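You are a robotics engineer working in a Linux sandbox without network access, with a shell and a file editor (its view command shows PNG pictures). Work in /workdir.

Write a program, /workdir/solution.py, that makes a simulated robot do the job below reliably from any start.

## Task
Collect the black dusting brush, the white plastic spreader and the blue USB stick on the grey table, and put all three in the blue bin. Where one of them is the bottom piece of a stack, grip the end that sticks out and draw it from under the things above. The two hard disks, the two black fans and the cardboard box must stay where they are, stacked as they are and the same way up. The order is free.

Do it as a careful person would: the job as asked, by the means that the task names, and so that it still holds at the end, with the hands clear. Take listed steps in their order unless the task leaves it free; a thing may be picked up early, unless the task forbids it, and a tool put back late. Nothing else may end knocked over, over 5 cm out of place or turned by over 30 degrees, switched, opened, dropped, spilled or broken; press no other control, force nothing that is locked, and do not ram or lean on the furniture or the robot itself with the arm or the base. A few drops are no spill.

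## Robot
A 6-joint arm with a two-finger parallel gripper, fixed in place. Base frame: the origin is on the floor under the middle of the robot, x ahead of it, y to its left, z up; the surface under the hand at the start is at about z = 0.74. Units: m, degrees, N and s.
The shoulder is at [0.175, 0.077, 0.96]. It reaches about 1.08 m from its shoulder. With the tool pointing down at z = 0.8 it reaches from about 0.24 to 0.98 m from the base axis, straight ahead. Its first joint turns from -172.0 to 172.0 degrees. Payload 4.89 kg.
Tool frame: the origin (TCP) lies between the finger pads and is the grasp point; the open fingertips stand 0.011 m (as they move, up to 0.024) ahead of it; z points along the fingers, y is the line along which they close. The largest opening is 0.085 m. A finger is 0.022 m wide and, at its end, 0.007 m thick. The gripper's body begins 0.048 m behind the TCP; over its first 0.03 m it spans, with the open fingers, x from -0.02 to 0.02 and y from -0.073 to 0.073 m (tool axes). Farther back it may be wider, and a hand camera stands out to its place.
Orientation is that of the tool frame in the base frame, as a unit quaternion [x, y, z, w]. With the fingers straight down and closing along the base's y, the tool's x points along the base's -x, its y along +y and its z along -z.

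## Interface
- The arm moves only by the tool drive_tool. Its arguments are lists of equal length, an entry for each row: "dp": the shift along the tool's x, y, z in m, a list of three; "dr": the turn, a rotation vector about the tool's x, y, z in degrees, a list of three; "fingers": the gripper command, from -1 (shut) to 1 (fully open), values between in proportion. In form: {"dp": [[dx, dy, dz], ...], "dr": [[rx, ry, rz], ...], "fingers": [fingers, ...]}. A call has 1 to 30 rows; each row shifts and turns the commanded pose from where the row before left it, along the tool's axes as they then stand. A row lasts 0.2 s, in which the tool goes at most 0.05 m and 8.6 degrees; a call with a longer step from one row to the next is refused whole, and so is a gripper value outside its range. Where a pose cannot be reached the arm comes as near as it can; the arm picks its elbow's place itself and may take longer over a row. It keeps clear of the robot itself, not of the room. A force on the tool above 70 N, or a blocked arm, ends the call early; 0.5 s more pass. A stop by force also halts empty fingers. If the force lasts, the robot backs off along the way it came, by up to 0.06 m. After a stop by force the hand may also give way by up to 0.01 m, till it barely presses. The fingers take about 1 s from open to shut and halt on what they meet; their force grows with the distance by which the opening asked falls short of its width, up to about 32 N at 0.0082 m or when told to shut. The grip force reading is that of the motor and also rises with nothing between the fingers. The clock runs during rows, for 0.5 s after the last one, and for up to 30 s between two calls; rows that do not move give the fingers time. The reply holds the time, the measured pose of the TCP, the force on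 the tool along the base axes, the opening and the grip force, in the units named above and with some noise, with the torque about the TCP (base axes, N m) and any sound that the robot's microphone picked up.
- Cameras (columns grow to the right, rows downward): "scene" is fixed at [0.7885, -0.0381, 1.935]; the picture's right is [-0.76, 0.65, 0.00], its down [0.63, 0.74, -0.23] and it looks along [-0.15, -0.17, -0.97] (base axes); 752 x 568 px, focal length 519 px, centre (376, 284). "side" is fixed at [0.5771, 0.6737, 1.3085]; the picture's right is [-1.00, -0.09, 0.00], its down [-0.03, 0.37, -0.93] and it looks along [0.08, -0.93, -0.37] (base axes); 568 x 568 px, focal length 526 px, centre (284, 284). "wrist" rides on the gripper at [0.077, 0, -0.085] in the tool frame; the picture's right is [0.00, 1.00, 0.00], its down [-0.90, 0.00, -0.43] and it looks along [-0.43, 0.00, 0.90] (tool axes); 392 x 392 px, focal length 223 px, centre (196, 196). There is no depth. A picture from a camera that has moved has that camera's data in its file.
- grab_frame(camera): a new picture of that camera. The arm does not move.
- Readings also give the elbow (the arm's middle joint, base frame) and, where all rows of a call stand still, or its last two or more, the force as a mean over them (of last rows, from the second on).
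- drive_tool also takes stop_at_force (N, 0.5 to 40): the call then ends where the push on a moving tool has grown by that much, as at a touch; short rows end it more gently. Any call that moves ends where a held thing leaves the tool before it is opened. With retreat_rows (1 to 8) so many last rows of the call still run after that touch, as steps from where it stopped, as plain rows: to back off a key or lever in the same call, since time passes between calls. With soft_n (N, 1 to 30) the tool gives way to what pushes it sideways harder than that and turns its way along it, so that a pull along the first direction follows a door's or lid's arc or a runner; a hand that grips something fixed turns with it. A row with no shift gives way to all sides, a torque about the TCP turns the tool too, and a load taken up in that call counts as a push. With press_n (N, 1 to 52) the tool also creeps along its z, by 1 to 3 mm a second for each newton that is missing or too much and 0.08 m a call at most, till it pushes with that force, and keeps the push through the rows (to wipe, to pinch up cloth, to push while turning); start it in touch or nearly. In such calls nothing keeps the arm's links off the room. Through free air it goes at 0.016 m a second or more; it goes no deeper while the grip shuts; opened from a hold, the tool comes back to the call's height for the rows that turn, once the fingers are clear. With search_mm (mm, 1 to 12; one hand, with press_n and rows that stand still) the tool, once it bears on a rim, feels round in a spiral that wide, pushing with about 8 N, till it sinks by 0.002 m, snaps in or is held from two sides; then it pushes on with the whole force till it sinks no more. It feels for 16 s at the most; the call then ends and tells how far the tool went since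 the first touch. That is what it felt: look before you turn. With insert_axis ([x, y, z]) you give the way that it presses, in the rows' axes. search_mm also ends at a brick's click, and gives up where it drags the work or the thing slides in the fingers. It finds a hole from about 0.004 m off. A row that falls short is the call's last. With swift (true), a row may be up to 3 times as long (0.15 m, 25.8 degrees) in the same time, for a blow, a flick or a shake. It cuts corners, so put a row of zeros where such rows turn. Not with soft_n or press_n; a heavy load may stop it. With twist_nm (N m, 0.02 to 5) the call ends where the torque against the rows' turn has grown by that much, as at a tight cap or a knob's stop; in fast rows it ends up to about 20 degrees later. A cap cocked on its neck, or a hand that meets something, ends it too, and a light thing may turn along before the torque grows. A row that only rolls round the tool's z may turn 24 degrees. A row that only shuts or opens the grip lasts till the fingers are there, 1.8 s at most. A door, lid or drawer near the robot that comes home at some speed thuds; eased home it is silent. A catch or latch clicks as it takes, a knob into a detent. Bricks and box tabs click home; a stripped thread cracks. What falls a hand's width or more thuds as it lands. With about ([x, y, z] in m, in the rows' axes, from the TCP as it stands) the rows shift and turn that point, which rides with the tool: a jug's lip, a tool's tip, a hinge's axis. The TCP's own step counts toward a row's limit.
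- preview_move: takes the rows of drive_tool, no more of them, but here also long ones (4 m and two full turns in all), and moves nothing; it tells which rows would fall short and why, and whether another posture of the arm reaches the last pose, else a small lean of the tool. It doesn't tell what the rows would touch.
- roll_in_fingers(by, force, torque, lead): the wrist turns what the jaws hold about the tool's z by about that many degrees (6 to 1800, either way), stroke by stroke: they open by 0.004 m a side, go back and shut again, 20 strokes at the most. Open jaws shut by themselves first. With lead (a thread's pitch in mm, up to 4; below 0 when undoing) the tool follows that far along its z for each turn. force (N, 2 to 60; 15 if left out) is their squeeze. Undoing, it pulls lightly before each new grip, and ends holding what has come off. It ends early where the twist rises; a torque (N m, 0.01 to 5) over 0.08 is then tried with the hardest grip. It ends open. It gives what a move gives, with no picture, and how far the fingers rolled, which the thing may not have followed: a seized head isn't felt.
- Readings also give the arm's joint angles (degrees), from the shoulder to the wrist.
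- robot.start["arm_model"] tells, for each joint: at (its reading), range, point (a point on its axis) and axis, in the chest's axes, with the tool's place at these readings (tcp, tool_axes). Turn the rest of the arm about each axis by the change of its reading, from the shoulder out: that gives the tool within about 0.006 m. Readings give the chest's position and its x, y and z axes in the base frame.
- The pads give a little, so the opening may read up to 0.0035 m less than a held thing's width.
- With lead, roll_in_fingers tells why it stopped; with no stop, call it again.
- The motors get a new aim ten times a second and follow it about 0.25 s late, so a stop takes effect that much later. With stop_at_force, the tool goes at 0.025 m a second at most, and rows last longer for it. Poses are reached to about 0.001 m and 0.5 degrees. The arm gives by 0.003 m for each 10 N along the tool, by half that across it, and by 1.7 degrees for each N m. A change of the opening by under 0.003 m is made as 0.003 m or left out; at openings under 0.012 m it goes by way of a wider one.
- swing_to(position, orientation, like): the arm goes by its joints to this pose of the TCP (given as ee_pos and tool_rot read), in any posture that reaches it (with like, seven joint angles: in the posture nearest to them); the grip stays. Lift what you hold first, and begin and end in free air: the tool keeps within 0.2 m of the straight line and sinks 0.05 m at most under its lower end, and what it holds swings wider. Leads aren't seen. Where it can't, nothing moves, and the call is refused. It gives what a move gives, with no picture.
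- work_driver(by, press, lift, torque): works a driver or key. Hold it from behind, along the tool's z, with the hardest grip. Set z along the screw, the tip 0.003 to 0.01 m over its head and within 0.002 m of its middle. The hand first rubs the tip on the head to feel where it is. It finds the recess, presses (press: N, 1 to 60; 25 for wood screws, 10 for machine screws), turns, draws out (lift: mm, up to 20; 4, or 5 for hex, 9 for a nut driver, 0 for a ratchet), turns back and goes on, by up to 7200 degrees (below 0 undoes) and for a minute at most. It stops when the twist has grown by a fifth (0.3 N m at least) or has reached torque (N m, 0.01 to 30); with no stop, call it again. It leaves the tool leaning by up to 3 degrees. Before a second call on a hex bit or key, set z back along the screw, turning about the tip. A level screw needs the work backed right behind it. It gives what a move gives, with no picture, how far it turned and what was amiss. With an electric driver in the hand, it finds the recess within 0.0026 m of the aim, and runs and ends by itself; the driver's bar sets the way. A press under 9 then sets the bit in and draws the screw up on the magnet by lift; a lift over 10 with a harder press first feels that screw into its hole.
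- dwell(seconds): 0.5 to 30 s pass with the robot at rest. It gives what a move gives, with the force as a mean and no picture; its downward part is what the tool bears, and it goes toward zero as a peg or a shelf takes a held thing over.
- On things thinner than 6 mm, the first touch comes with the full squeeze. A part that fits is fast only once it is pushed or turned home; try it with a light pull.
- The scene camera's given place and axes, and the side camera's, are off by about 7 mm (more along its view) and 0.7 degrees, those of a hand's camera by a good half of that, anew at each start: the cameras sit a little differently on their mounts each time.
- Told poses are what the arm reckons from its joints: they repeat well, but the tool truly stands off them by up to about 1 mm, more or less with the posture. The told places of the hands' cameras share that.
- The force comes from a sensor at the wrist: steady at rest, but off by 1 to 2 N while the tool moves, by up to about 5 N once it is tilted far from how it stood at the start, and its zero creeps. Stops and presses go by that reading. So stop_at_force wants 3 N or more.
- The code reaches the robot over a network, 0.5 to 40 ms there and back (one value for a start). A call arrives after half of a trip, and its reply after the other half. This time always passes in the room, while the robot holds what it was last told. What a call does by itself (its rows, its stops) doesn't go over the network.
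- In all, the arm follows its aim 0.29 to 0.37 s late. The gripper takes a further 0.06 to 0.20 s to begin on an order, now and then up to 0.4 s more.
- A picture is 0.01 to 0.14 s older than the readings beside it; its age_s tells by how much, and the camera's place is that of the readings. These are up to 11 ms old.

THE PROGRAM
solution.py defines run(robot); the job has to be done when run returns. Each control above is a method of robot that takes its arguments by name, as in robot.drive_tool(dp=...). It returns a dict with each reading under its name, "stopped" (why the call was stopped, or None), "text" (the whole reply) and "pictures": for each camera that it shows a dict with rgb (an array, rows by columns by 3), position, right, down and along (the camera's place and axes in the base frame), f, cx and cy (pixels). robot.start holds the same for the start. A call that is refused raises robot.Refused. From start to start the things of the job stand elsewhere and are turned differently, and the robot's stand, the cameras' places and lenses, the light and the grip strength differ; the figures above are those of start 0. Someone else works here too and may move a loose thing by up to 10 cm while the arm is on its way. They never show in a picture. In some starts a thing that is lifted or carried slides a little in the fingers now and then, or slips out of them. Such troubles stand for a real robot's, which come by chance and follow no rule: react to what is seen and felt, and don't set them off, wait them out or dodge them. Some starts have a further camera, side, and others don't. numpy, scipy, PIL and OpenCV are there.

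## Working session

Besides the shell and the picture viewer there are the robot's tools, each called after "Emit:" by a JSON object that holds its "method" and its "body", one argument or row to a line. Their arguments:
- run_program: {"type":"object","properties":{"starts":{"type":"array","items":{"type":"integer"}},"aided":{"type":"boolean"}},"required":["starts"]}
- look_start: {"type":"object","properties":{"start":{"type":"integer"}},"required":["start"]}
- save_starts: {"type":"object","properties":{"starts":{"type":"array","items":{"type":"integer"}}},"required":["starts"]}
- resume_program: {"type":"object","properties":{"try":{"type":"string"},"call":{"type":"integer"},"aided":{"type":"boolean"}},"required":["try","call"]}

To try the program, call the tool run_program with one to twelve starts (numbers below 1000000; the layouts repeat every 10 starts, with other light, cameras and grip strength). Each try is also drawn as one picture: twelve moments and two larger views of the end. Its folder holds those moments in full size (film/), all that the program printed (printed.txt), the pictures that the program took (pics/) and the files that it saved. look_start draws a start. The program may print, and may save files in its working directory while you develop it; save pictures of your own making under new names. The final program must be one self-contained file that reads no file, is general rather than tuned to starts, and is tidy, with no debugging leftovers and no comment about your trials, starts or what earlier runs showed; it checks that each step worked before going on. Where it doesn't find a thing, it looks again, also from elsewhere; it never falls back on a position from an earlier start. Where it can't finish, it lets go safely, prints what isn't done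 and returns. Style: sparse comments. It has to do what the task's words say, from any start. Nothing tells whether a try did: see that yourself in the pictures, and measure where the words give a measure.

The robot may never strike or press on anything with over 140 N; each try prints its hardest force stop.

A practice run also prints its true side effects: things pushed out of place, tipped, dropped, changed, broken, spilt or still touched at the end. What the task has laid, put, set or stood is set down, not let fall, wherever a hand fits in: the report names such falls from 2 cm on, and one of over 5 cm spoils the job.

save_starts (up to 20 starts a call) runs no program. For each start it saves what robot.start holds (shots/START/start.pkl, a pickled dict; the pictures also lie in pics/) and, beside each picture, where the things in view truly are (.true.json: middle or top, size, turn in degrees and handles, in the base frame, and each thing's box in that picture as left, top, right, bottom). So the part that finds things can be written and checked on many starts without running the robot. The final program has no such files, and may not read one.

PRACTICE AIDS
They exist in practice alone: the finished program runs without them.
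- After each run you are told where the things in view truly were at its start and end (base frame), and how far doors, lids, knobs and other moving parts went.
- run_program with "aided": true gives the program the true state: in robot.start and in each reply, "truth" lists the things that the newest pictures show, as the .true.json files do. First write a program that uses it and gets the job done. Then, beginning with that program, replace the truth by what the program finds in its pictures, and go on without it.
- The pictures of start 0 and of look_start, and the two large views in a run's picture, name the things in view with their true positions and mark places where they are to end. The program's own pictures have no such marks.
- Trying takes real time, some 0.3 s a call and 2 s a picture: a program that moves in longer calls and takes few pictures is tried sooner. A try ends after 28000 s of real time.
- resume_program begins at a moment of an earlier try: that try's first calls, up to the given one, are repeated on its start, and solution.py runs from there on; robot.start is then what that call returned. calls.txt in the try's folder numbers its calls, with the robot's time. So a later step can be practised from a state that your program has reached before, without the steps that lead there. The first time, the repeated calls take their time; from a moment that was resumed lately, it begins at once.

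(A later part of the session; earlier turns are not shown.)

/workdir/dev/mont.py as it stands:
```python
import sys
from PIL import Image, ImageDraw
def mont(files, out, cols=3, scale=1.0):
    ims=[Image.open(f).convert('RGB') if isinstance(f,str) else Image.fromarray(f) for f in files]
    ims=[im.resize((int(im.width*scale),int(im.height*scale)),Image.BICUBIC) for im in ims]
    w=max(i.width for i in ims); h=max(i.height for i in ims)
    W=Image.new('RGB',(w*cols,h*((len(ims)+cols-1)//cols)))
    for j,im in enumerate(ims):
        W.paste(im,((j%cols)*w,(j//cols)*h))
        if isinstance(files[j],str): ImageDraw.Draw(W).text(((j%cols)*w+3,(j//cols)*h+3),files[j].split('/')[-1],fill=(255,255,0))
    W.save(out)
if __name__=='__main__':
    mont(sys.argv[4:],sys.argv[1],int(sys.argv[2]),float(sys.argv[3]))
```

```bash
cd /workdir; cat > dev/brief.py <<'EOF'
import sys,re
f,a,b,keep=sys.argv[1],int(sys.argv[2]),int(sys.argv[3]),sys.argv[4].split(',')
n=0
for l in open(f'runs/{f}/dev.txt'):
    m=re.match(r'(\d+) ',l)
    if m: n=int(m.group(1))
    if a<=n<=b:
        l=re.sub(r'(dus|pas|usb|blu)\[[^\]]*\]\S*',lambda m:m.group(0) if m.group(1) in keep else '',l.rstrip())
        print(re.sub(r' +',' ',l).replace(', ',',').replace("grab_frame {'camera': ",'pic ').replace('stopped in row','stop')[:170])
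EOF
grep -h -E "^(touch|placed)" runs/005_start*/dev.txt | awk '{printf "%s %s %.4f | ", $1, ($1=="touch"?"":$3), ($1=="touch"?$3:$4)}'; echo; python3 dev/brief.py 005_start7 0 14 usb; echo;  python3 dev/brief.py 005_start9 0 12 usb; echo; n=$(grep -n "held thing" runs/005_start0/dev.txt | cut -d: -f2 | cut -d' ' -f1); python3 dev/brief.py 005_start0 $((n-9)) $((n+4)) pas; echo;  n=$(grep -n "held thing" runs/005_start9/dev.txt | cut -d: -f2 | cut -d' ' -f1); python3 dev/brief.py 005_start9 $((n-7)) $((n+4)) pas
```

```text
touch  0.0001 | placed True 0.0038 | touch  0.0002 | touch  0.0001 | placed True -0.0042 | touch  0.0001 | placed True 0.0052 | touch  0.0001 | placed True -0.0013 | touch  0.0002 | placed True -0.0013 | touch  0.0001 | placed True 0.0069 | touch  -0.0000 | touch  -0.0000 | placed True -0.0015 | touch  -0.0001 | placed True -0.0033 | touch  -0.0002 | placed True 0.0064 | touch  0.0001 | touch  0.0003 | placed True 0.0009 | touch  -0.0001 | touch  0.0003 | placed True -0.0011 | touch  0.0000 | placed True 0.0031 | 
1 0.9 rows 1 [0.56,0.0177,1.1335] [0.0,0.1,-0.3] 0.0851 0.1 usb[0.474,-0.488,0.744]-135/0
2 pic 'scene'} usb[0.474,-0.488,0.744]-135/0
3 8.2 rows 28 [0.4807,-0.4816,0.936] [1.3,0.8,-0.1] 0.0851 0.1 usb[0.474,-0.488,0.744]-135/0
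4 pic 'wrist'} usb[0.474,-0.488,0.744]-135/0
5 9.6 rows 3 [0.4806,-0.4813,0.8263] [0.9,0.5,-0.2] 0.0397 0.1 usb[0.474,-0.488,0.744]-135/0
6 pic 'wrist'} usb[0.474,-0.488,0.744]-135/0
7 10.9 rows 3 [0.481,-0.4818,0.7793] [1.5,0.8,0.1] 0.0397 0.0 usb[0.525,-0.503,0.744]-136/0
8 13.5 rows 11 G [0.481,-0.4818,0.7646] [1.4,0.2,0.5] 0.04 0.1 stop 10: the force on the tool changed by as much usb[0.525,-0.503,0.744]-136/0
touch dz -3.1260245578423884e-05
9 14.4 rows 1 [0.4797,-0.4808,0.7671] [1.5,-0.1,-0.5] 0.04 0.0 usb[0.525,-0.503,0.744]-136/0
10 15.9 rows 1 [0.4797,-0.4808,0.7671] [1.3,-0.2,0.0] 0.0 28.7 usb[0.525,-0.503,0.744]-136/0
11 17.9 rows 7 [0.4797,-0.4805,0.9347] [1.4,0.6,-0.7] 0.0 28.9 usb[0.525,-0.503,0.744]-136/0
12 20.0 rows 1 [0.4798,-0.4805,0.9346] [1.1,0.4,-0.6] 0.0848 0.0 usb[0.525,-0.503,0.744]-136/0
13 pic 'scene'} usb[0.525,-0.503,0.744]-136/0
14 22.1 rows 2 [0.5318,-0.4969,0.9346] [1.2,0.0,-0.8] 0.0848 0.0 usb[0.525,-0.503,0.744]-136/0

1 1.7 rows 1 [0.1988,-0.3908,1.119] [0.2,0.3,-0.2] 0.0852 0.1 usb[0.403,-0.559,0.744]-135/0
2 pic 'scene'} usb[0.403,-0.559,0.744]-135/0
3 7.5 rows 22 [0.4097,-0.5523,0.9357] [-0.5,1.0,-0.4] 0.0852 0.0 usb[0.403,-0.559,0.744]-135/0
4 pic 'wrist'} usb[0.403,-0.559,0.744]-135/0
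5 8.8 rows 3 [0.4101,-0.5516,0.8265] [-0.2,0.9,-0.1] 0.04 0.0 usb[0.403,-0.559,0.744]-135/0
6 pic 'wrist'} usb[0.403,-0.559,0.744]-135/0
7 10.1 rows 3 [0.4095,-0.5529,0.7794] [0.4,1.1,0.0] 0.04 0.1 usb[0.458,-0.564,0.744]-137/0
8 12.7 rows 11 G [0.4095,-0.5528,0.7647] [0.2,0.9,0.4] 0.04 0.1 stop 10: the force on the tool changed by as much usb[0.458,-0.564,0.744]-137/0
touch dz 6.873975442167612e-05
9 13.6 rows 1 [0.41,-0.5524,0.7674] [0.0,0.7,-0.3] 0.04 0.1 usb[0.458,-0.564,0.744]-137/0
10 15.1 rows 1 [0.4099,-0.5523,0.7674] [0.0,0.5,-0.8] 0.0 26.0 usb[0.458,-0.564,0.744]-137/0
11 17.2 rows 7 [0.4096,-0.5524,0.9349] [-0.2,1.1,-0.7] 0.0 25.4 usb[0.458,-0.564,0.744]-137/0
12 19.3 rows 1 [0.4096,-0.5524,0.9348] [0.0,0.8,-0.3] 0.0852 0.0 usb[0.458,-0.564,0.744]-137/0

33 45.9 rows 10 G [0.5423,-0.2779,0.765] [0.1,-0.1,1.9] 0.0304 0.2 stop 9: the force on the tool changed by as much a pas[0.53,-0.29,0.743]-135/0 
touch dz 0.0002085779050440273
34 46.8 rows 1 [0.5422,-0.2778,0.7658] [-0.1,0.3,1.3] 0.0304 0.0 pas[0.53,-0.29,0.743]-135/0 
35 48.3 rows 1 [0.5421,-0.2778,0.7659] [-0.2,0.6,1.3] 0.0081 32.0 pas[0.53,-0.29,0.743]-135/0 
36 50.0 rows 5 [0.5369,-0.2836,0.7803] [0.5,0.5,0.9] 0.0081 31.9 pas[0.529,-0.292,0.753]-135/14 
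37 50.9 rows 1 [0.5646,-0.2544,0.7799] [-0.1,0.1,1.9] 0.0081 31.5 pas[0.556,-0.263,0.753]-135/14 
38 pic 'wrist'} pas[0.556,-0.263,0.753]-135/14 
39 53.0 rows 7 [0.564,-0.2549,0.9351] [0.2,-0.2,1.2] 0.0081 31.7 pas[0.556,-0.263,0.908]-135/14 
40 pic 'wrist'} pas[0.556,-0.263,0.908]-135/14 
41 pic 'scene'} pas[0.556,-0.263,0.908]-135/14 
42 55.6 rows 30 [0.6118,-0.2396,0.9352] [0.3,0.1,1.3] 0.0 23.3 stop 9: the held thing left the tool; the commande pas[0.581,-0.243,0.742]57/180 
43 57.7 rows 1 [0.6122,-0.2395,0.9351] [0.0,0.2,1.3] 0.0853 0.2 pas[0.581,-0.243,0.742]57/180 
44 pic 'scene'} pas[0.581,-0.243,0.742]57/180 
45 64.0 rows 22 [0.5715,-0.2576,0.9355] [0.5,0.3,0.1] 0.0853 0.0 pas[0.581,-0.243,0.742]57/180 
46 pic 'wrist'} pas[0.581,-0.243,0.742]57/180 

39 pic 'wrist'} pas[0.53,-0.29,0.743]-135/0 
40 52.9 rows 3 [0.5422,-0.2777,0.8267] [0.5,0.3,-0.3] 0.0307 0.0 pas[0.53,-0.29,0.743]-135/0 
41 pic 'wrist'} pas[0.53,-0.29,0.743]-135/0 
42 54.2 rows 3 [0.5422,-0.2781,0.7773] [0.1,0.6,-0.3] 0.0307 0.1 pas[0.53,-0.29,0.743]-135/0 
43 56.6 rows 10 G [0.5428,-0.2773,0.7647] [0.0,0.6,0.2] 0.0307 0.0 stop 10: the force on the tool changed by as much pas[0.53,-0.29,0.743]-135/0 
touch dz -6.637424357347488e-05
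44 57.6 rows 1 [0.5423,-0.2779,0.7663] [0.1,0.5,-0.3] 0.0307 0.0 pas[0.53,-0.29,0.743]-135/0 
45 59.1 rows 1 [0.5424,-0.2779,0.7664] [0.4,0.1,0.2] 0.0079 32.1 pas[0.53,-0.29,0.743]-135/0 
46 60.5 rows 4 [0.5368,-0.2837,0.7794] [0.0,0.9,-0.9] 0.0 25.7 stop 4: the held thing left the tool; the commande pas[0.529,-0.29,0.743]-135/0 
47 62.6 rows 7 [0.5368,-0.2832,0.935] [0.3,0.5,-1.0] 0.0 26.2 pas[0.529,-0.29,0.743]-135/0 
48 64.6 rows 1 [0.5368,-0.2833,0.9351] [0.1,0.6,-0.9] 0.0852 0.0 pas[0.529,-0.29,0.743]-135/0 
49 pic 'scene'} pas[0.529,-0.29,0.743]-135/0 
50 67.2 rows 3 [0.5408,-0.2778,0.9354] [-0.2,0.1,-0.1] 0.0852 0.0 pas[0.529,-0.29,0.743]-135/0 
```

```bash
cd /workdir; for s in 1 7; do python3 - <<EOF
import re
last=None
for l in open('runs/005_start$s/dev.txt'):
    m=re.search(r'blu\[[^\]]*\]\S*',l)
    if m and m.group(0)!=last:
        last=m.group(0); print(l[:75].strip(), last)
EOF
done; python3 dev/brief.py 005_start7 80 92 dus | cut -c1-150; python3 - <<'EOF'
import pickle,sys
sys.path.insert(0,'/workdir/dev')
from mont import mont
L=pickle.load(open('/workdir/runs/005_start1/log.pkl','rb'))
ims=[r['pictures']['wrist']['rgb'] for n,k,r in L if n=='grab_frame' and 'wrist' in r['pictures']]
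print(len(ims)); mont(ims[:27],'/tmp/m_a.png',9,.55)
EOF
```

```text
1 1.6 rows 1  [0.3842, -0.3232, 1.0939] [-0.1, -0.1, 0.1] 0.0853 0.1   dus[ blu[1.011, -0.114, 0.802]34/0
20 30.4 rows 28 G [1.0244, -0.0902, 0.7742] [0.5, 0.3, 1.3] 0.0179 37.1 sto blu[1.011, -0.114, 0.803]34/0
46 62.5 rows 27 G [1.0323, -0.1257, 0.7777] [0.1, 0.3, 0.0] 0.0081 37.0 sto blu[1.01, -0.115, 0.802]34/0
1 0.9 rows 1  [0.56, 0.0177, 1.1335] [0.0, 0.1, -0.3] 0.0851 0.1   dus[0.76 blu[1.022, -0.124, 0.802]-50/0
32 55.0 rows 27 G [1.0318, -0.1426, 0.7747] [1.4, -0.4, 1.8] 0.0179 36.0 st blu[1.022, -0.124, 0.803]-50/0
61 96.6 rows 1  [1.0096, -0.1678, 0.7721] [0.2, -0.9, 3.2] 0.0176 0.1   dus blu[1.022, -0.123, 0.802]-50/0
80 pic 'scene'} dus[0.775,-0.384,0.913]-135/0 
81 127.4 rows 25 [1.0116,-0.1539,0.9357] [0.7,-0.3,-0.6] 0.0218 35.8 dus[1.028,-0.131,0.915]70/20 
82 pic 'wrist'} dus[1.028,-0.131,0.915]70/20 
83 128.3 rows 1 [1.0105,-0.1533,0.9007] [1.0,0.3,0.2] 0.0218 35.8 dus[1.027,-0.131,0.88]69/20 
84 pic 'wrist'} dus[1.027,-0.131,0.88]69/20 
85 134.2 rows 28 G [1.0117,-0.1532,0.7816] [0.7,0.1,0.0] 0.0218 35.8 stop 27: the force on the tool changed by as much dus[1.028,-0.131,0.761]71/20 
placed dz True 0.006390707955313379 room 0.0074058794500693505
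86 pic 'wrist'} dus[1.028,-0.131,0.761]71/20 
87 135.6 rows 1 [1.0117,-0.1532,0.7816] [0.8,0.0,0.4] 0.032 0.1 dus[1.027,-0.13,0.758]66/7 
88 pic 'wrist'} dus[1.027,-0.13,0.758]66/7 
89 137.7 rows 7 [1.012,-0.1532,0.9357] [0.4,-0.1,0.1] 0.032 0.2 dus[1.027,-0.13,0.758]66/7 
90 pic 'wrist'} dus[1.027,-0.13,0.758]66/7 
91 139.4 rows 1 [1.0121,-0.1532,0.9354] [0.7,-0.2,0.1] 0.0848 0.0 dus[1.027,-0.13,0.758]66/7 
92 pic 'wrist'} dus[1.027,-0.13,0.758]66/7 
28
```

View /tmp/m_a.png

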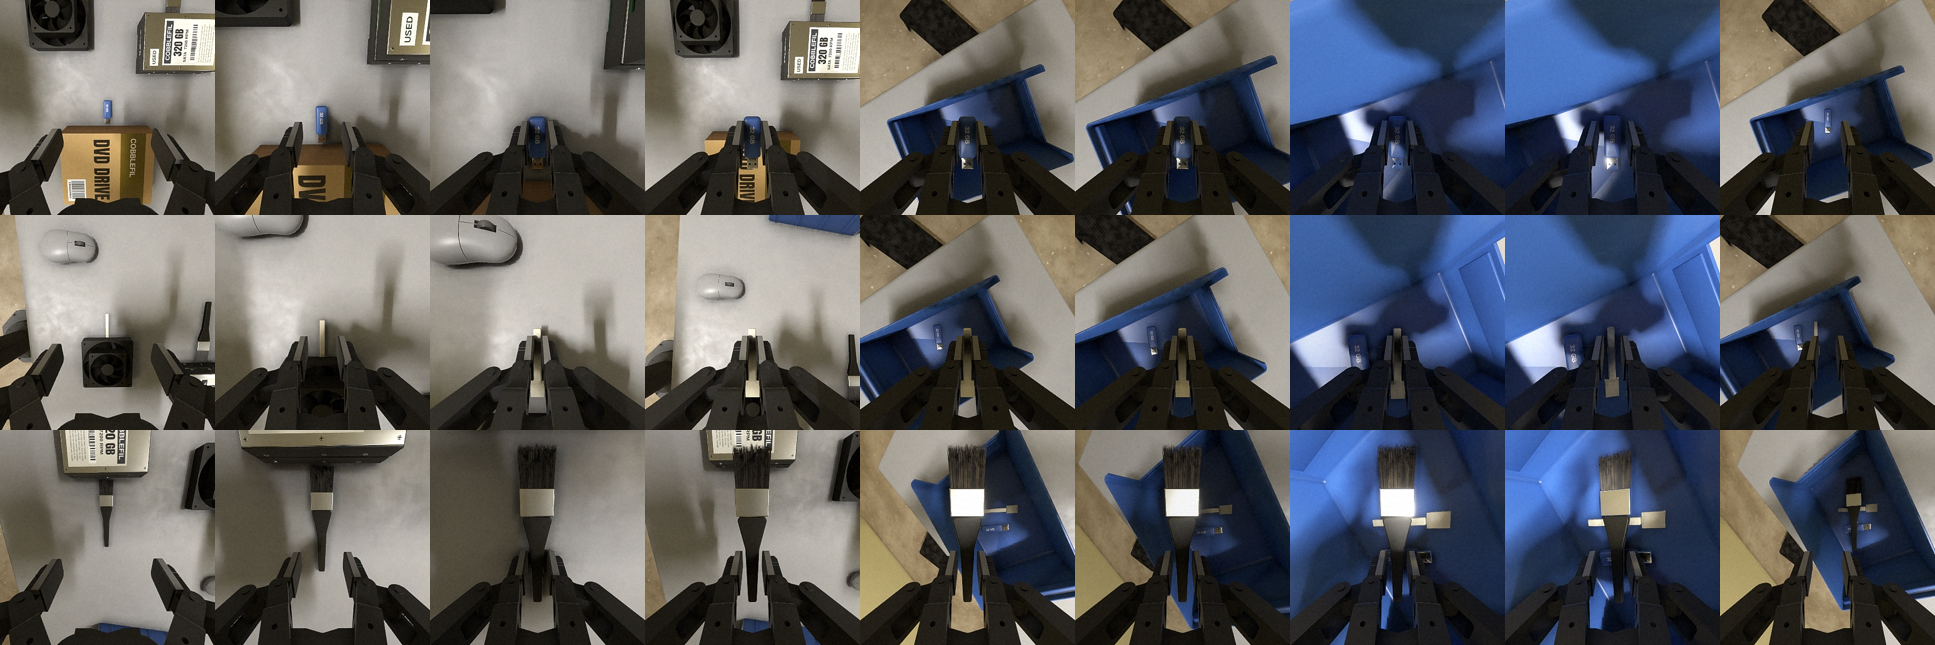

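```bash
cd /workdir; cat > dev/ba.py <<'EOF'
import pickle,sys,cv2,numpy as np
from scipy.optimize import least_squares
from scipy.spatial.transform import Rotation as Rot
def pics(run):
    L=pickle.load(open(f'runs/{run}/log.pkl','rb'))
    return [r['pictures']['wrist'] for n,k,r in L if 'wrist' in r.get('pictures',{})]
def ba(P):
    sift=cv2.SIFT_create(); F=[]
    for p in P:
        g=cv2.resize(cv2.cvtColor(p['rgb'],cv2.COLOR_RGB2GRAY),None,fx=2,fy=2,interpolation=cv2.INTER_CUBIC)
        k,d=sift.detectAndCompute(g,None)
        if d is None or len(k)<20: continue
        uv=(np.array([x.pt for x in k])-.25+.5)/2
        F.append((np.column_stack([p['right'],p['down'],p['along']]),p['position'],np.column_stack([(uv-196)/p['f'],np.ones(len(uv))]),d))
    M=[]
    for i in range(len(F)):
        for j in range(i):
            if np.linalg.norm(F[i][1]-F[j][1])<.04: continue
            for a,b in cv2.BFMatcher().knnMatch(F[i][3],F[j][3],k=2):
                if a.distance<.65*b.distance and np.linalg.norm(F[i][2][a.queryIdx]-F[j][2][a.trainIdx])>.03: M.append((i,j,F[i][2][a.queryIdx],F[j][2][a.trainIdx]))
    I,J=np.array([m[0] for m in M]),np.array([m[1] for m in M]); A,B=np.array([m[2] for m in M]),np.array([m[3] for m in M])
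    Rs=np.array([f[0] for f in F]); Os=np.array([f[1] for f in F])
    def geo(x):
        R=Rs@Rot.from_rotvec(x[3:]).as_matrix(); O=Os+Rs@x[:3]
        a=np.einsum('nij,nj->ni',R[I],A); b=np.einsum('nij,nj->ni',R[J],B); t=O[J]-O[I]
        n=np.cross(a,b); nn=(n*n).sum(1)
        s=(np.cross(t,b)*n).sum(1)/nn; u=(np.cross(t,a)*n).sum(1)/nn
        return (t*n).sum(1)/np.sqrt(nn)/np.hypot(s,u)*223, O[I]+s[:,None]*a
    e,X=geo(np.zeros(6)); ok=(abs(e)<12)&(X[:,2]>.7)&(X[:,2]<.88)
    x=np.zeros(6)
    for sc in (3,1,.4):
        x=least_squares(lambda x:np.r_[geo(x)[0][ok],x/[.02,.02,.02,.03,.03,.03]],x,loss='cauchy',f_scale=sc,x_scale=.01).x
    e,X=geo(x); good=ok&(abs(e)<1)
    return x,good.sum(),np.median(abs(e[ok]))
if __name__=='__main__':
    for r in sys.argv[1:]:
        x,n,e=ba(sum([pics(q) for q in r.split('+')],[])); print(r,np.round(x[:3]*1e3,1),np.round(np.degrees(x[3:]),2),n,round(e,2))
EOF
python3 dev/ba.py 002_start0 005_start0 002_start0+003_start0+005_start0 005_start1 005_start7 005_start9
python3 - <<'EOF'
from PIL import Image, ImageDraw
import numpy as np
im=Image.open('/workdir/runs/002_start0/pics/003_wrist.png').convert('RGB'); im2=Image.open('/workdir/runs/002_start0/pics/008_wrist.png').convert('RGB');im3=Image.open('/workdir/runs/002_start0/pics/042_wrist.png').convert('RGB')
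a=np.asarray(im).astype(float)
box=(196,220,392,392); s=6
a=(a/255)**.55*255
im=Image.fromarray(a.astype('uint8')).crop(box); im=im.resize((im.width*s,im.height*s),Image.BICUBIC); d=ImageDraw.Draw(im)
for x in range(200,392,10): d.line([((x-196)*s,0),((x-196)*s,8)],fill='red'); d.text(((x-196)*s+2,8),str(x),fill='red')
for y in range(230,392,10): d.line([(0,(y-220)*s),(8,(y-220)*s)],fill='red'); d.text((10,(y-220)*s-4),str(y),fill='red')
im.save('/tmp/m_a.png')
EOF
```

```text
002_start0 [-0.4  0.5 -0.2] [ 0.43 -0.09  0.07] 46 0.45
005_start0 [-0.5  1.9 -4.7] [ 0.41 -0.11  0.07] 219 0.25
002_start0+003_start0+005_start0 [-0.4  1.8 -5.1] [ 0.39 -0.1   0.07] 836 0.61
005_start1 [ 0.7  2.7 -0.4] [ 0.07 -0.02 -0.11] 268 0.3
005_start7 [ 2.   0.1 -0.4] [ 0.22 -0.04 -0.01] 1371 0.13
005_start9 [ -2.6   0.1 -10.8] [ 0.26 -0.19  0.1 ] 661 0.13
```

View /tmp/m_a.png

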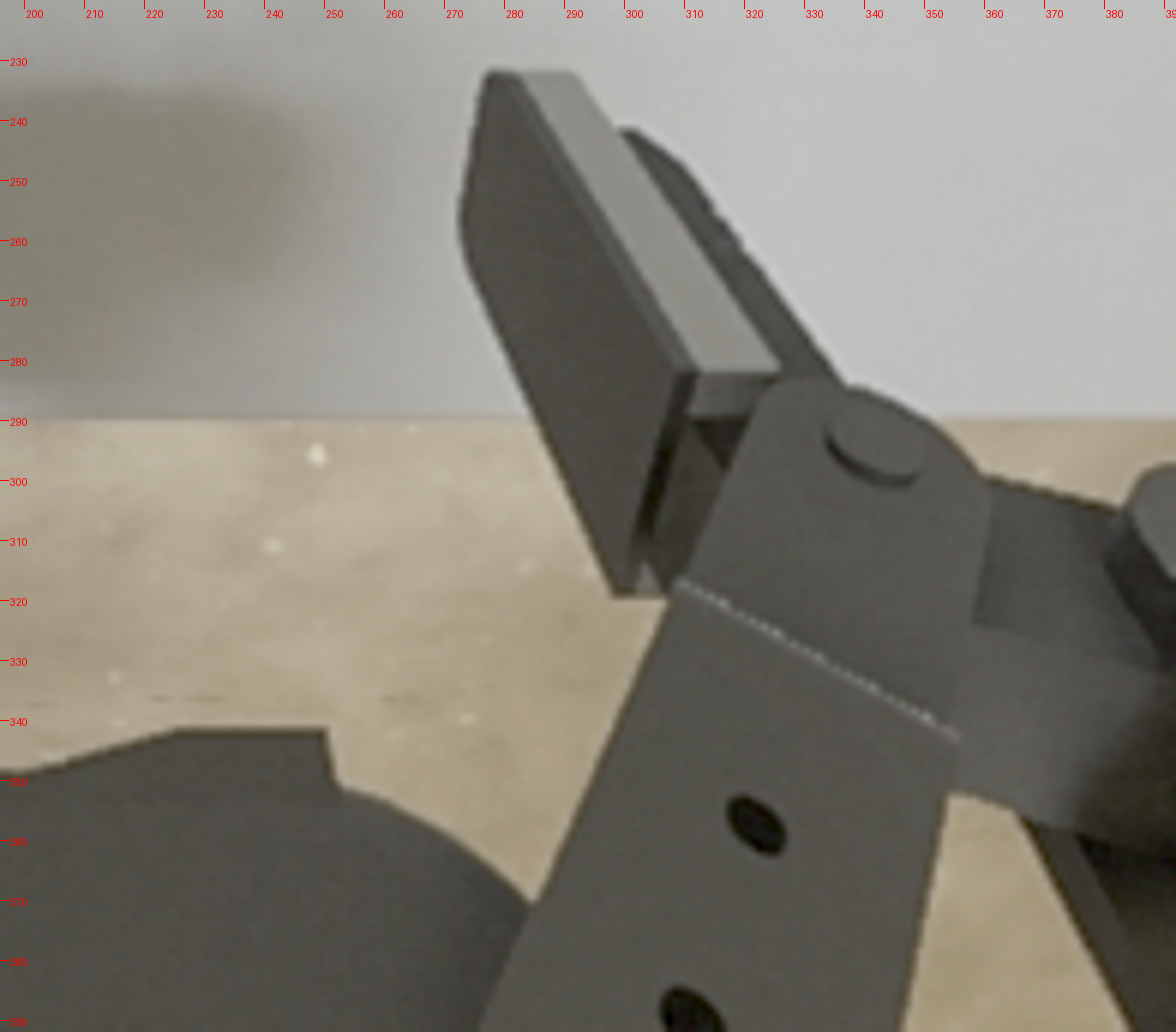

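```bash
cd /workdir && ls -la . src dev && cat src/a_geometry.py
```

```text
.:
total 56
drwxr-xr-x  8 agent agent  4096 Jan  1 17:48 .
drwxr-xr-x 22 root  root   4096 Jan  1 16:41 ..
drwxr-xr-x  2 agent agent  4096 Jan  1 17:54 dev
drwxr-xr-x  2 agent agent  4096 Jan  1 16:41 pics
drwxr-xr-x 16 agent agent  4096 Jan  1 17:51 runs
drwxr-xr-x 22 agent agent  4096 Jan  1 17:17 shots
-rw-r--r--  1 agent agent 24458 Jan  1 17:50 solution.py
drwxr-xr-x  2 agent agent  4096 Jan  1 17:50 src
drwxr-xr-x  3 agent agent  4096 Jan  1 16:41 start0

dev:
total 40
drwxr-xr-x 2 agent agent 4096 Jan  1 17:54 .
drwxr-xr-x 8 agent agent 4096 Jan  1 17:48 ..
-rw-r--r-- 1 agent agent 3312 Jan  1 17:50 aided.py
-rw-r--r-- 1 agent agent 2128 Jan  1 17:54 ba.py
-rw-r--r-- 1 agent agent  452 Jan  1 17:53 brief.py
-rw-r--r-- 1 agent agent 1801 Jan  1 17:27 lib0.py
-rw-r--r-- 1 agent agent 1178 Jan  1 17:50 logger.py
-rw-r--r-- 1 agent agent 1265 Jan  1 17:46 meas.py
-rw-r--r-- 1 agent agent  718 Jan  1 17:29 mont.py
-rw-r--r-- 1 agent agent 1860 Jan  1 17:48 t_plan.py

src:
total 32
drwxr-xr-x 2 agent agent 4096 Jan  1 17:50 .
drwxr-xr-x 8 agent agent 4096 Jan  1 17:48 ..
-rw-r--r-- 1 agent agent 8590 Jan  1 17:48 a_geometry.py
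-rw-r--r-- 1 agent agent 7466 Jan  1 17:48 c_planning.py
-rw-r--r-- 1 agent agent 3912 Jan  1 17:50 d_motion.py
"""Draws the brush, the spreader and the USB stick clear of their stacks and sets them down in the blue bin."""
from dataclasses import dataclass
from itertools import product

import cv2
import numpy as np
from scipy import ndimage
from scipy.spatial.transform import Rotation

UP = np.array([0.0, 0.0, 1.0])
TABLE_Z = 0.74


# ---------------------------------------------------------------- shapes

@dataclass(frozen=True)
class Thing:
    """A flat thing whose x axis runs from its free end to its head."""
    name: str
    outline: tuple      # (x, half width) from end to end
    thick: float
    grips: tuple        # places along x for the fingers, the best first
    width: float        # between the fingers
    shown: float        # x up to which its own colour reaches
    tone: tuple         # weights of log red, green and blue that make it stand out
    contrast: float

    @property
    def half(self):
        return self.outline[-1][0]

    def half_width(self, x):
        return np.interp(x, *np.transpose(self.outline))

    def points(self):
        xs = np.linspace(-self.half, self.half, 9)
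        return np.array([(x, s * self.half_width(x), z) for x in xs for s in (-1, 1) for z in (0, self.thick)])


BRUSH = Thing("dusting brush", ((-0.0775, 0.005), (-0.013, 0.0068), (0.018, 0.0148), (0.0775, 0.016)),
              0.008, (-0.028, -0.045, -0.06), 0.021, 0.017, (-0.5, -0.5, 0.0), 0.7)
SPREADER = Thing("spreader", ((-0.041, 0.004), (0.0189, 0.004), (0.019, 0.008), (0.041, 0.008)),
                 0.005, (-0.017, -0.028, -0.003), 0.008, 0.017, (1.0, 0.3, -0.3), 0.22)
STICK = Thing("USB stick", ((-0.029, 0.009), (0.0149, 0.009), (0.015, 0.0062), (0.029, 0.0062)),
              0.009, (-0.009, -0.018, 0.002), 0.018, 0.015, (-1.0, 0.0, 1.0), 0.45)

# Each stack as blocks of (half length, half width, height).
STACKS = {"box": ((0.085, 0.1, 0.055),),
          "disks": ((0.051, 0.0735, 0.053),),
          "fans": ((0.06, 0.06, 0.026), (0.04, 0.04, 0.049))}

# The bin's x axis runs from its back wall to its low front.
BIN_HEIGHT, BIN_FRONT, BIN_FLOOR, BIN_WALL = 0.125, 0.066, 0.004, 0.003
BIN_FOOT, BIN_RIM = np.array([0.110, 0.069]), np.array([0.1145, 0.0725])
BIN_BLOCK = ((0.118, 0.075, BIN_HEIGHT),)


def turn(axis, angle):
    return Rotation.from_rotvec(np.multiply.outer(angle, np.eye(3)["xyz".index(axis)])).as_matrix()


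def unit(v):
    return v / np.linalg.norm(v, axis=-1, keepdims=True)


def to_world(pose, points):
    """A pose is (x, y, z, yaw)."""
    return points @ turn("z", pose[3]).T + pose[:3]


def to_local(pose, points):
    return (points - pose[:3]) @ turn("z", pose[3])


def block_corners(block):
    return np.array(list(product((-block[0], block[0]), (-block[1], block[1]), (0, block[2]))))


def block_distance(pose, blocks, points):
    """Signed distance from points to blocks that stand on the table."""
    local = to_local(pose, points)
    local[..., :2] = np.abs(local[..., :2])
    beyond = local[..., None, :] - np.array(blocks)
    return (np.linalg.norm(np.maximum(beyond, 0), axis=-1) + np.minimum(beyond.max(-1), 0)).min(-1)


# ---------------------------------------------------------------- hand and arm

def linkage_angle(opening):
    return np.arcsin(opening / 0.1143 - 0.101)


def fingertip(opening):
    """How far the fingertips stand ahead of the TCP."""
    return 0.011 + 0.05715 * (np.cos(linkage_angle(opening)) - 0.766)


def hand_parts(opening):
    """Convex pieces of the hand in the tool frame, each as two outlines that are joined corner to corner."""
    def slab(x, y0, y1, z):
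        return [(-x, y0, z), (x, y0, z), (x, y1, z), (-x, y1, z)]

    def ring(radius, z):
        return [(radius * np.cos(a), radius * np.sin(a), z) for a in np.arange(12) * np.pi / 6]

    y, tip = opening / 2, fingertip(opening)
    crank = np.radians(33.2) - linkage_angle(opening)
    ky, kz = 0.0306 + 0.0317 * np.cos(crank), -0.0839 + 0.0317 * np.sin(crank)
    side = [(slab(0.011, y, y + 0.0075, tip), slab(0.011, y, y + 0.0135, tip - 0.008)),
            (slab(0.011, y, y + 0.0135, tip - 0.008), slab(0.011, y, y + 0.0145, tip - 0.038)),
            (slab(0.0135, y + 0.012, y + 0.029, tip - 0.04), slab(0.009, ky - 0.01, ky + 0.0075, kz + 0.004)),
            (slab(0.0125, ky - 0.01, ky + 0.0075, kz + 0.002), slab(0.0125, 0.025, 0.042, -0.09)),
            (slab(0.0195, y + 0.001, y + 0.014, tip - 0.037), slab(0.0195, 0.005, 0.02, -0.078))]
    camera = [(0.1, -0.099), (0.09, -0.077), (0.065, -0.091), (0.075, -0.115)]
    parts = [np.array(part) * (1, s, 1) for part in side for s in (-1, 1)]
    return parts + [np.array(part) for part in (
        (slab(0.0175, -0.02, 0.02, -0.048), slab(0.0175, -0.042, 0.042, -0.085)),
        (ring(0.03, -0.085), ring(0.0385, -0.1)),
        (ring(0.0385, -0.1), ring(0.0385, -0.16)),
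        (slab(0.005, -0.006, 0.006, -0.123) + np.array([0.037, 0, 0]),
         slab(0.005, -0.006, 0.006, -0.098) + np.array([0.07, 0, 0])),
        [[(x, y, z) for x, z in camera] for y in (-0.014, 0.014)])]


def hand_points(opening):
    points = []
    for a, b in hand_parts(opening):
        count = int(np.linalg.norm(a - b, axis=1).max() / 0.012) + 2
        points.append(np.linspace(a, b, count).reshape(-1, 3))
    return np.concatenate(points)


def tool_rotation(yaw, pitch=0.0):
    """Fingers down and the camera toward yaw; a positive pitch raises the camera's side."""
    return turn("z", yaw) @ turn("x", np.pi) @ turn("y", pitch)


class Kinematics:
    """Closed-form model of the arm in its elbow-up posture."""

    def __init__(self, start):
        model = start["arm_model"]
        first, _, _, elbow, wrist1, wrist2, _ = np.array(model["point"])
        angle = np.radians(model["at"][0])
        plane = np.array([[np.cos(angle), np.sin(angle), 0], UP])
        self.origin = first + start["chest position"]
        self.upper = np.linalg.norm(plane @ (elbow - first))
        self.fore = np.linalg.norm(plane @ (wrist1 - elbow))
        self.offset = (wrist2 - first) @ np.cross(UP, plane[0])
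        to_tcp = model["tcp"] - wrist2
        self.hand = to_tcp @ np.array(model["axis"][6])
        self.link = abs(to_tcp @ np.array(model["axis"][5]))
        self.limits = np.radians(np.delete(model["range"], 2, axis=0))

    def joints(self, position, rotation):
        z = rotation[..., 2]
        centre = position - self.hand * z - self.origin
        radius = np.maximum(np.linalg.norm(centre[..., :2], axis=-1), self.offset)
        pan = np.arctan2(centre[..., 1], centre[..., 0]) - np.arcsin(self.offset / radius)
        out = np.stack([np.cos(pan), np.sin(pan), 0 * pan], -1)
        across = np.cross(UP, out)
        link = unit(np.cross(z, across))
        wrist = centre - self.link * link
        r, h = (wrist * out).sum(-1), wrist[..., 2]
        bend = np.arccos(np.clip((r * r + h * h - self.upper ** 2 - self.fore ** 2) / (2 * self.upper * self.fore), -1, 1))
        lift = np.arctan2(r, h) - np.arctan2(self.fore * np.sin(bend), self.upper + self.fore * np.cos(bend))
        wrist1 = lift + bend + np.arctan2(link[..., 2], (link * out).sum(-1))
        wrist2 = np.arccos(np.clip((z * across).sum(-1), -1, 1))
        roll = np.arctan2((link * rotation[..., 1]).sum(-1), -(link * rotation[..., 0]).sum(-1))
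        return np.stack([pan, lift, bend, wrist1, wrist2, roll], -1)

    def frames(self, q):
        """The chain of link ends from the shoulder to the TCP, and the tool's rotation."""
        pan, lift, bend, wrist1, wrist2, roll = q
        base = turn("z", pan)
        across = base[:, 1]
        elbow = self.origin + self.upper * (base @ turn("y", lift))[:, 2]
        wrist = elbow + self.fore * (base @ turn("y", lift + bend))[:, 2]
        flange = base @ turn("y", lift + bend - wrist1)
        rotation = flange @ turn("x", np.pi / 2 - wrist2) @ tool_rotation(np.pi) @ turn("z", roll)
        shift = self.offset * across
        centre = wrist + shift + self.link * flange[:, 0]
        chain = [self.origin + shift, elbow + shift, elbow, wrist, wrist + shift, centre,
                 centre + self.hand * rotation[:, 2]]
        return np.array(chain), rotation

    def ease(self, position, rotation):
        """Degrees left to the nearest joint limit, a stretched elbow or a folded wrist."""
        q = self.joints(position, rotation)
        low = np.maximum(self.limits[:, 0], np.radians([-180, -180, 8, 0, 30, -180]))
        high = np.minimum(self.limits[:, 1], np.radians([180, 180, 155, 185, 150, 180]))
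        return np.degrees(np.minimum(q - low, high - q).min(-1))
```

```bash
cd /workdir && cat src/c_planning.py && cat src/d_motion.py
```

```text
# ---------------------------------------------------------------- planning

HOVER = BIN_HEIGHT + 0.07       # of the TCP over the table, when it travels
SPREAD = 0.022                  # by which the jaws stand wider than a thing before they shut
RELEASE = 0.01                  # by which they open to let go
RAMP = np.radians(14)
ROOM = 0.013                    # clearance that is wanted round the hand
MIN_ROOM = 0.003
MIN_EASE = 5.0


@dataclass
class Grip:
    """The tool's pose in the frame of the thing that it holds."""
    thing: Thing
    position: np.ndarray
    rotation: np.ndarray

    def tool_pose(self, pose):
        return to_world(pose, self.position), turn("z", pose[3]) @ self.rotation

    def thing_points(self, position, rotation):
        return (self.thing.points() - self.position) @ self.rotation @ rotation.T + position


@dataclass
class Pick:
    grip: Grip
    spread: float
    draw: float
    ramp: float
    cost: float


@dataclass
class Placing:
    """The tool's pose in the bin's frame."""
    position: np.ndarray
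    rotation: np.ndarray
    room: float
    cost: float

    def tool_pose(self, bin_pose):
        return to_world(bin_pose, self.position), turn("z", bin_pose[3]) @ self.rotation


def make_grip(thing, place, side, pitch):
    rotation = tool_rotation(0.0 if side > 0 else np.pi, pitch)
    tip = fingertip(thing.width) * rotation[:, 2]
    height = 0.0007 + 0.011 * abs(np.sin(pitch))
    # A leaning finger meets a thin thing with its lower corner.
    corner = 0.007 * np.clip(pitch / np.radians(15), -1, 1) * side
    return Grip(thing, np.array([place + corner, 0, height]) - tip, rotation)


def covered_length(thing, pose, stacks):
    """How far the thing has to go toward its free end till its head is out from under every stack."""
    shifts = np.arange(-0.04, 2 * thing.half, 0.002)
    head = np.array([[(thing.half - s, y * thing.half_width(thing.half), 0.001) for y in (-1, 1)] for s in shifts])
    under = np.zeros(len(shifts), bool)
    for name, stack in stacks.items():
        under |= block_distance(stack, STACKS[name], to_world(pose, head)).min(1) < 0
    return shifts[under].max() if under.any() else shifts[0]


def drawn_poses(pick, pose):
    """The tool's poses with the handle raised round the head's tip, and after the pull."""
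    grip = pick.grip
    pivot = np.array([grip.thing.half, 0, 0])
    tilt = turn("y", pick.ramp)
    raised = pivot + tilt @ (grip.position - pivot)
    rotation = turn("z", pose[3]) @ tilt @ grip.rotation
    return [(to_world(pose, raised - (draw, 0, 0)), rotation) for draw in (0.0, pick.draw)]


def pick_options(kinematics, thing, pose, stacks, bin_pose, places):
    """Reachable grips in which the hand stays clear of the stacks and the bin."""
    covered = covered_length(thing, pose, stacks)
    draw = covered + 0.02 if covered > -0.015 else 0.0
    ramp = RAMP if covered > 0.008 else 0.0
    obstacles = [(stack, STACKS[name]) for name, stack in stacks.items()] + [(bin_pose, BIN_BLOCK)]
    pitches = np.radians([0, 8, -8, 16, -16, 24, -24])
    options = []
    for (rank, place), side, pitch in product(enumerate(places), (-1, 1), pitches):
        pick = Pick(make_grip(thing, place, side, pitch), SPREAD, draw, ramp, 0.0)
        poses = [pick.grip.tool_pose(pose)] + drawn_poses(pick, pose)
        above = [(np.append(p[:2], pose[2] + HOVER), r) for p, r in poses]
        ease = min(kinematics.ease(p, r) for p, r in poses + above)
        if ease < MIN_EASE:
            continue
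        for pick.spread in (SPREAD, SPREAD / 2):
            openings = (thing.width + pick.spread, thing.width, thing.width)
            points = np.concatenate([hand_points(w) @ r.T + p for w, (p, r) in zip(openings, poses)])
            room = min(block_distance(at, blocks, points).min() for at, blocks in obstacles)
            if room > MIN_ROOM:
                pick.cost = (3 * rank + shortfall(room) + max(0, 15 - ease) / 5 + 2 * (pick.spread < SPREAD)
                             + (2 if ramp else 1) * (np.degrees(pitch) / 20) ** 2)
                options.append(pick)
                break
    return sorted(options, key=lambda option: option.cost)


def shortfall(room):
    return (np.maximum(ROOM - room, 0) / 0.003) ** 2


def plan_placing(kinematics, grip, bin_pose, laid, lift=0.0):
    """The best way to stand the held thing on the bin's floor, or None. laid: points of what lies there."""
    thing = grip.thing
    hand = hand_points(thing.width + RELEASE) @ grip.rotation.T
    body = thing.points() - grip.position
    spine = np.array([(x, 0, thing.thick / 2) for x in np.linspace(-thing.half, thing.half, 9)]) - grip.position
    spins = turn("z", np.radians(np.arange(0, 360, 5)))
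    shares = np.array(list(product(np.linspace(0, 1, 5), (0, 0.5, 1))))
    best = None
    for dip, roll in product(np.radians([0, 7, -7, 14, -14, 21, -21]), np.radians([0, 10, -10, 20, -20])):
        tilt = turn("y", dip) @ turn("x", roll)
        points = np.concatenate([hand, body]) @ tilt.T
        height = BIN_FLOOR + lift - points[:, 2].min()
        fall = (spine[4] @ tilt.T)[2] + height - BIN_FLOOR - lift - thing.thick / 2
        lean = np.degrees(np.arccos(-(tilt @ grip.rotation)[2, 2]))
        fixed = (fall / 0.006) ** 2 + (lean / 40) ** 2
        if fall > 0.015 or lean > 36 or (best and fixed > best.cost):
            continue
        points[:, 2] += height
        points = points[points[:, 2] < BIN_HEIGHT + 0.01]
        walls = BIN_FOOT - BIN_WALL + np.outer(points[:, 2] / BIN_HEIGHT, (0, BIN_RIM[1] - BIN_FOOT[1])) - (0.003, 0)
        flat = (points @ spins.transpose(0, 2, 1))[..., :2]
        low, high = (-walls - flat).max(1), (walls - flat).min(1)
        room = ((high - low) / 2).min(1)
        fits = room > MIN_ROOM
        if not fits.any():
            continue
        room = room[fits]
        keep = np.minimum(room[:, None], (ROOM + 0.004, ROOM))
        low, high = low[fits] + keep, high[fits] - keep
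        xy = low[:, None] + (high - low)[:, None] * shares
        positions = np.dstack([xy, np.full(xy.shape[:2], height)])
        turns = (spins[fits] @ tilt)[:, None]
        rotations = turn("z", bin_pose[3]) @ turns @ grip.rotation
        ease = np.minimum(*[kinematics.ease(to_world(bin_pose, positions + up * UP), rotations)
                            for up in (0, HOVER - height)])
        cost = fixed + shortfall(room)[:, None] + np.maximum(20 - ease, 0) / 5 + 0.2 * np.abs(shares - 0.5).sum(1)
        if len(laid):
            lying = (spine @ turns.swapaxes(-1, -2) + positions[:, :, None])[..., :2]
            gaps = np.linalg.norm(lying[..., None, :] - laid[:, :2], axis=-1).min((-1, -2))
            cost += np.clip(2 - gaps / 0.015, 0, 1.5)
        cost[ease < MIN_EASE] = np.inf
        i, j = np.unravel_index(cost.argmin(), cost.shape)
        if cost[i, j] < (best.cost if best else np.inf):
            best = Placing(positions[i, j], turns[i, 0] @ grip.rotation, room[i], cost[i, j])
    return best


def plan_pick(kinematics, options, bin_pose, laid):
    """The grip that serves best for both taking the thing and setting it down."""
    best, least = None, np.inf
    for pick in options:
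        if pick.cost > least:
            break
        placing = plan_placing(kinematics, pick.grip, bin_pose, laid)
        cost = pick.cost + (placing.cost if placing else 100)
        if cost < least:
            best, least = pick, cost
    return best


# ---------------------------------------------------------------- motion

class Setback(Exception):
    """A step did not come out as planned."""


class Arm:
    def __init__(self, robot):
        self.robot = robot
        self.state = robot.start
        self.kinematics = Kinematics(robot.start)
        self.fingers = 1.0

    @property
    def position(self):
        return np.array(self.state["ee_pos"])

    @property
    def rotation(self):
        return Rotation.from_quat(self.state["tool_rot"]).as_matrix()

    @property
    def opening(self):
        return self.state["opening"]

    @property
    def joints(self):
        return np.radians(np.delete(self.state["joint angles"], 2))

    def drive(self, shifts, turns, **options):
        """Runs the rows and tells whether something stopped them."""
        for i in range(0, len(shifts), 30):
            dp, dr = (np.asarray(rows[i:i + 30], float).tolist() for rows in (shifts, turns))
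            self.state = self.robot.drive_tool(dp=dp, dr=dr, fingers=[self.fingers] * len(dp), **options)
            if self.state["stopped"]:
                return True
        return False

    def follow(self, poses, step, **options):
        shifts, turns = [], []
        position, rotation = self.position, self.rotation
        for goal, aim in poses:
            twist = Rotation.from_matrix(rotation.T @ aim).as_rotvec()
            count = int(max(np.linalg.norm(goal - position) / step, np.degrees(np.linalg.norm(twist)) / 8)) + 1
            for i in range(count):
                axes = rotation @ Rotation.from_rotvec(twist * i / count).as_matrix()
                shifts.append((goal - position) @ axes / count)
                turns.append(np.degrees(twist) / count)
            position, rotation = goal, aim
        return self.drive(shifts, turns, **options)

    def move(self, position, rotation, step=0.04):
        self.follow([(position, rotation)], step)
        self.check_arrival(position)

    def check_arrival(self, position):
        if self.state["stopped"] or np.linalg.norm(self.position - position) > 0.015:
            raise Setback(f"the arm fell short ({self.state['stopped']})")

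    def feel(self, position, rotation, step=0.003, force=4):
        """Goes toward a pose and tells whether it touched something on the way."""
        return self.follow([(position, rotation)], step, stop_at_force=force)

    def rise(self, height):
        """Goes straight up to this height, or as near to it as the arm reaches."""
        for z in np.arange(height, self.position[2] + 0.004, -0.01):
            position = np.append(self.position[:2], z)
            if self.kinematics.ease(position, self.rotation) > -5:
                self.follow([(position, self.rotation)], 0.025)
                return

    def travel(self, position, rotation):
        """Crosses free air on a straight line, turning the hand the way that its joints allow."""
        start, begin = self.position, self.joints
        end = self.kinematics.joints(position, rotation)
        count = int(max(np.linalg.norm(position - start) / 0.04, np.degrees(np.abs(end - begin).max()) / 7)) + 1
        poses = []
        for share in np.arange(1, count) / count:
            chain, aim = self.kinematics.frames(begin + share * (end - begin))
            point = start + share * (position - start)
            if self.kinematics.ease(point, aim) < 0:
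                point = np.append(chain[-1, :2], max(point[2], chain[-1, 2]))
            poses.append((point, aim))
        self.follow(poses + [(position, rotation)], 0.045)
        self.check_arrival(position)

    def set_jaws(self, opening):
        self.fingers = float(np.clip(opening / 0.0425 - 1, -1, 1))
        self.drive(np.zeros((1, 3)), np.zeros((1, 3)))

    def holds(self, thing):
        return self.fingers == -1 and thing.width * 0.45 < self.opening < thing.width * 1.35 + 0.004
```

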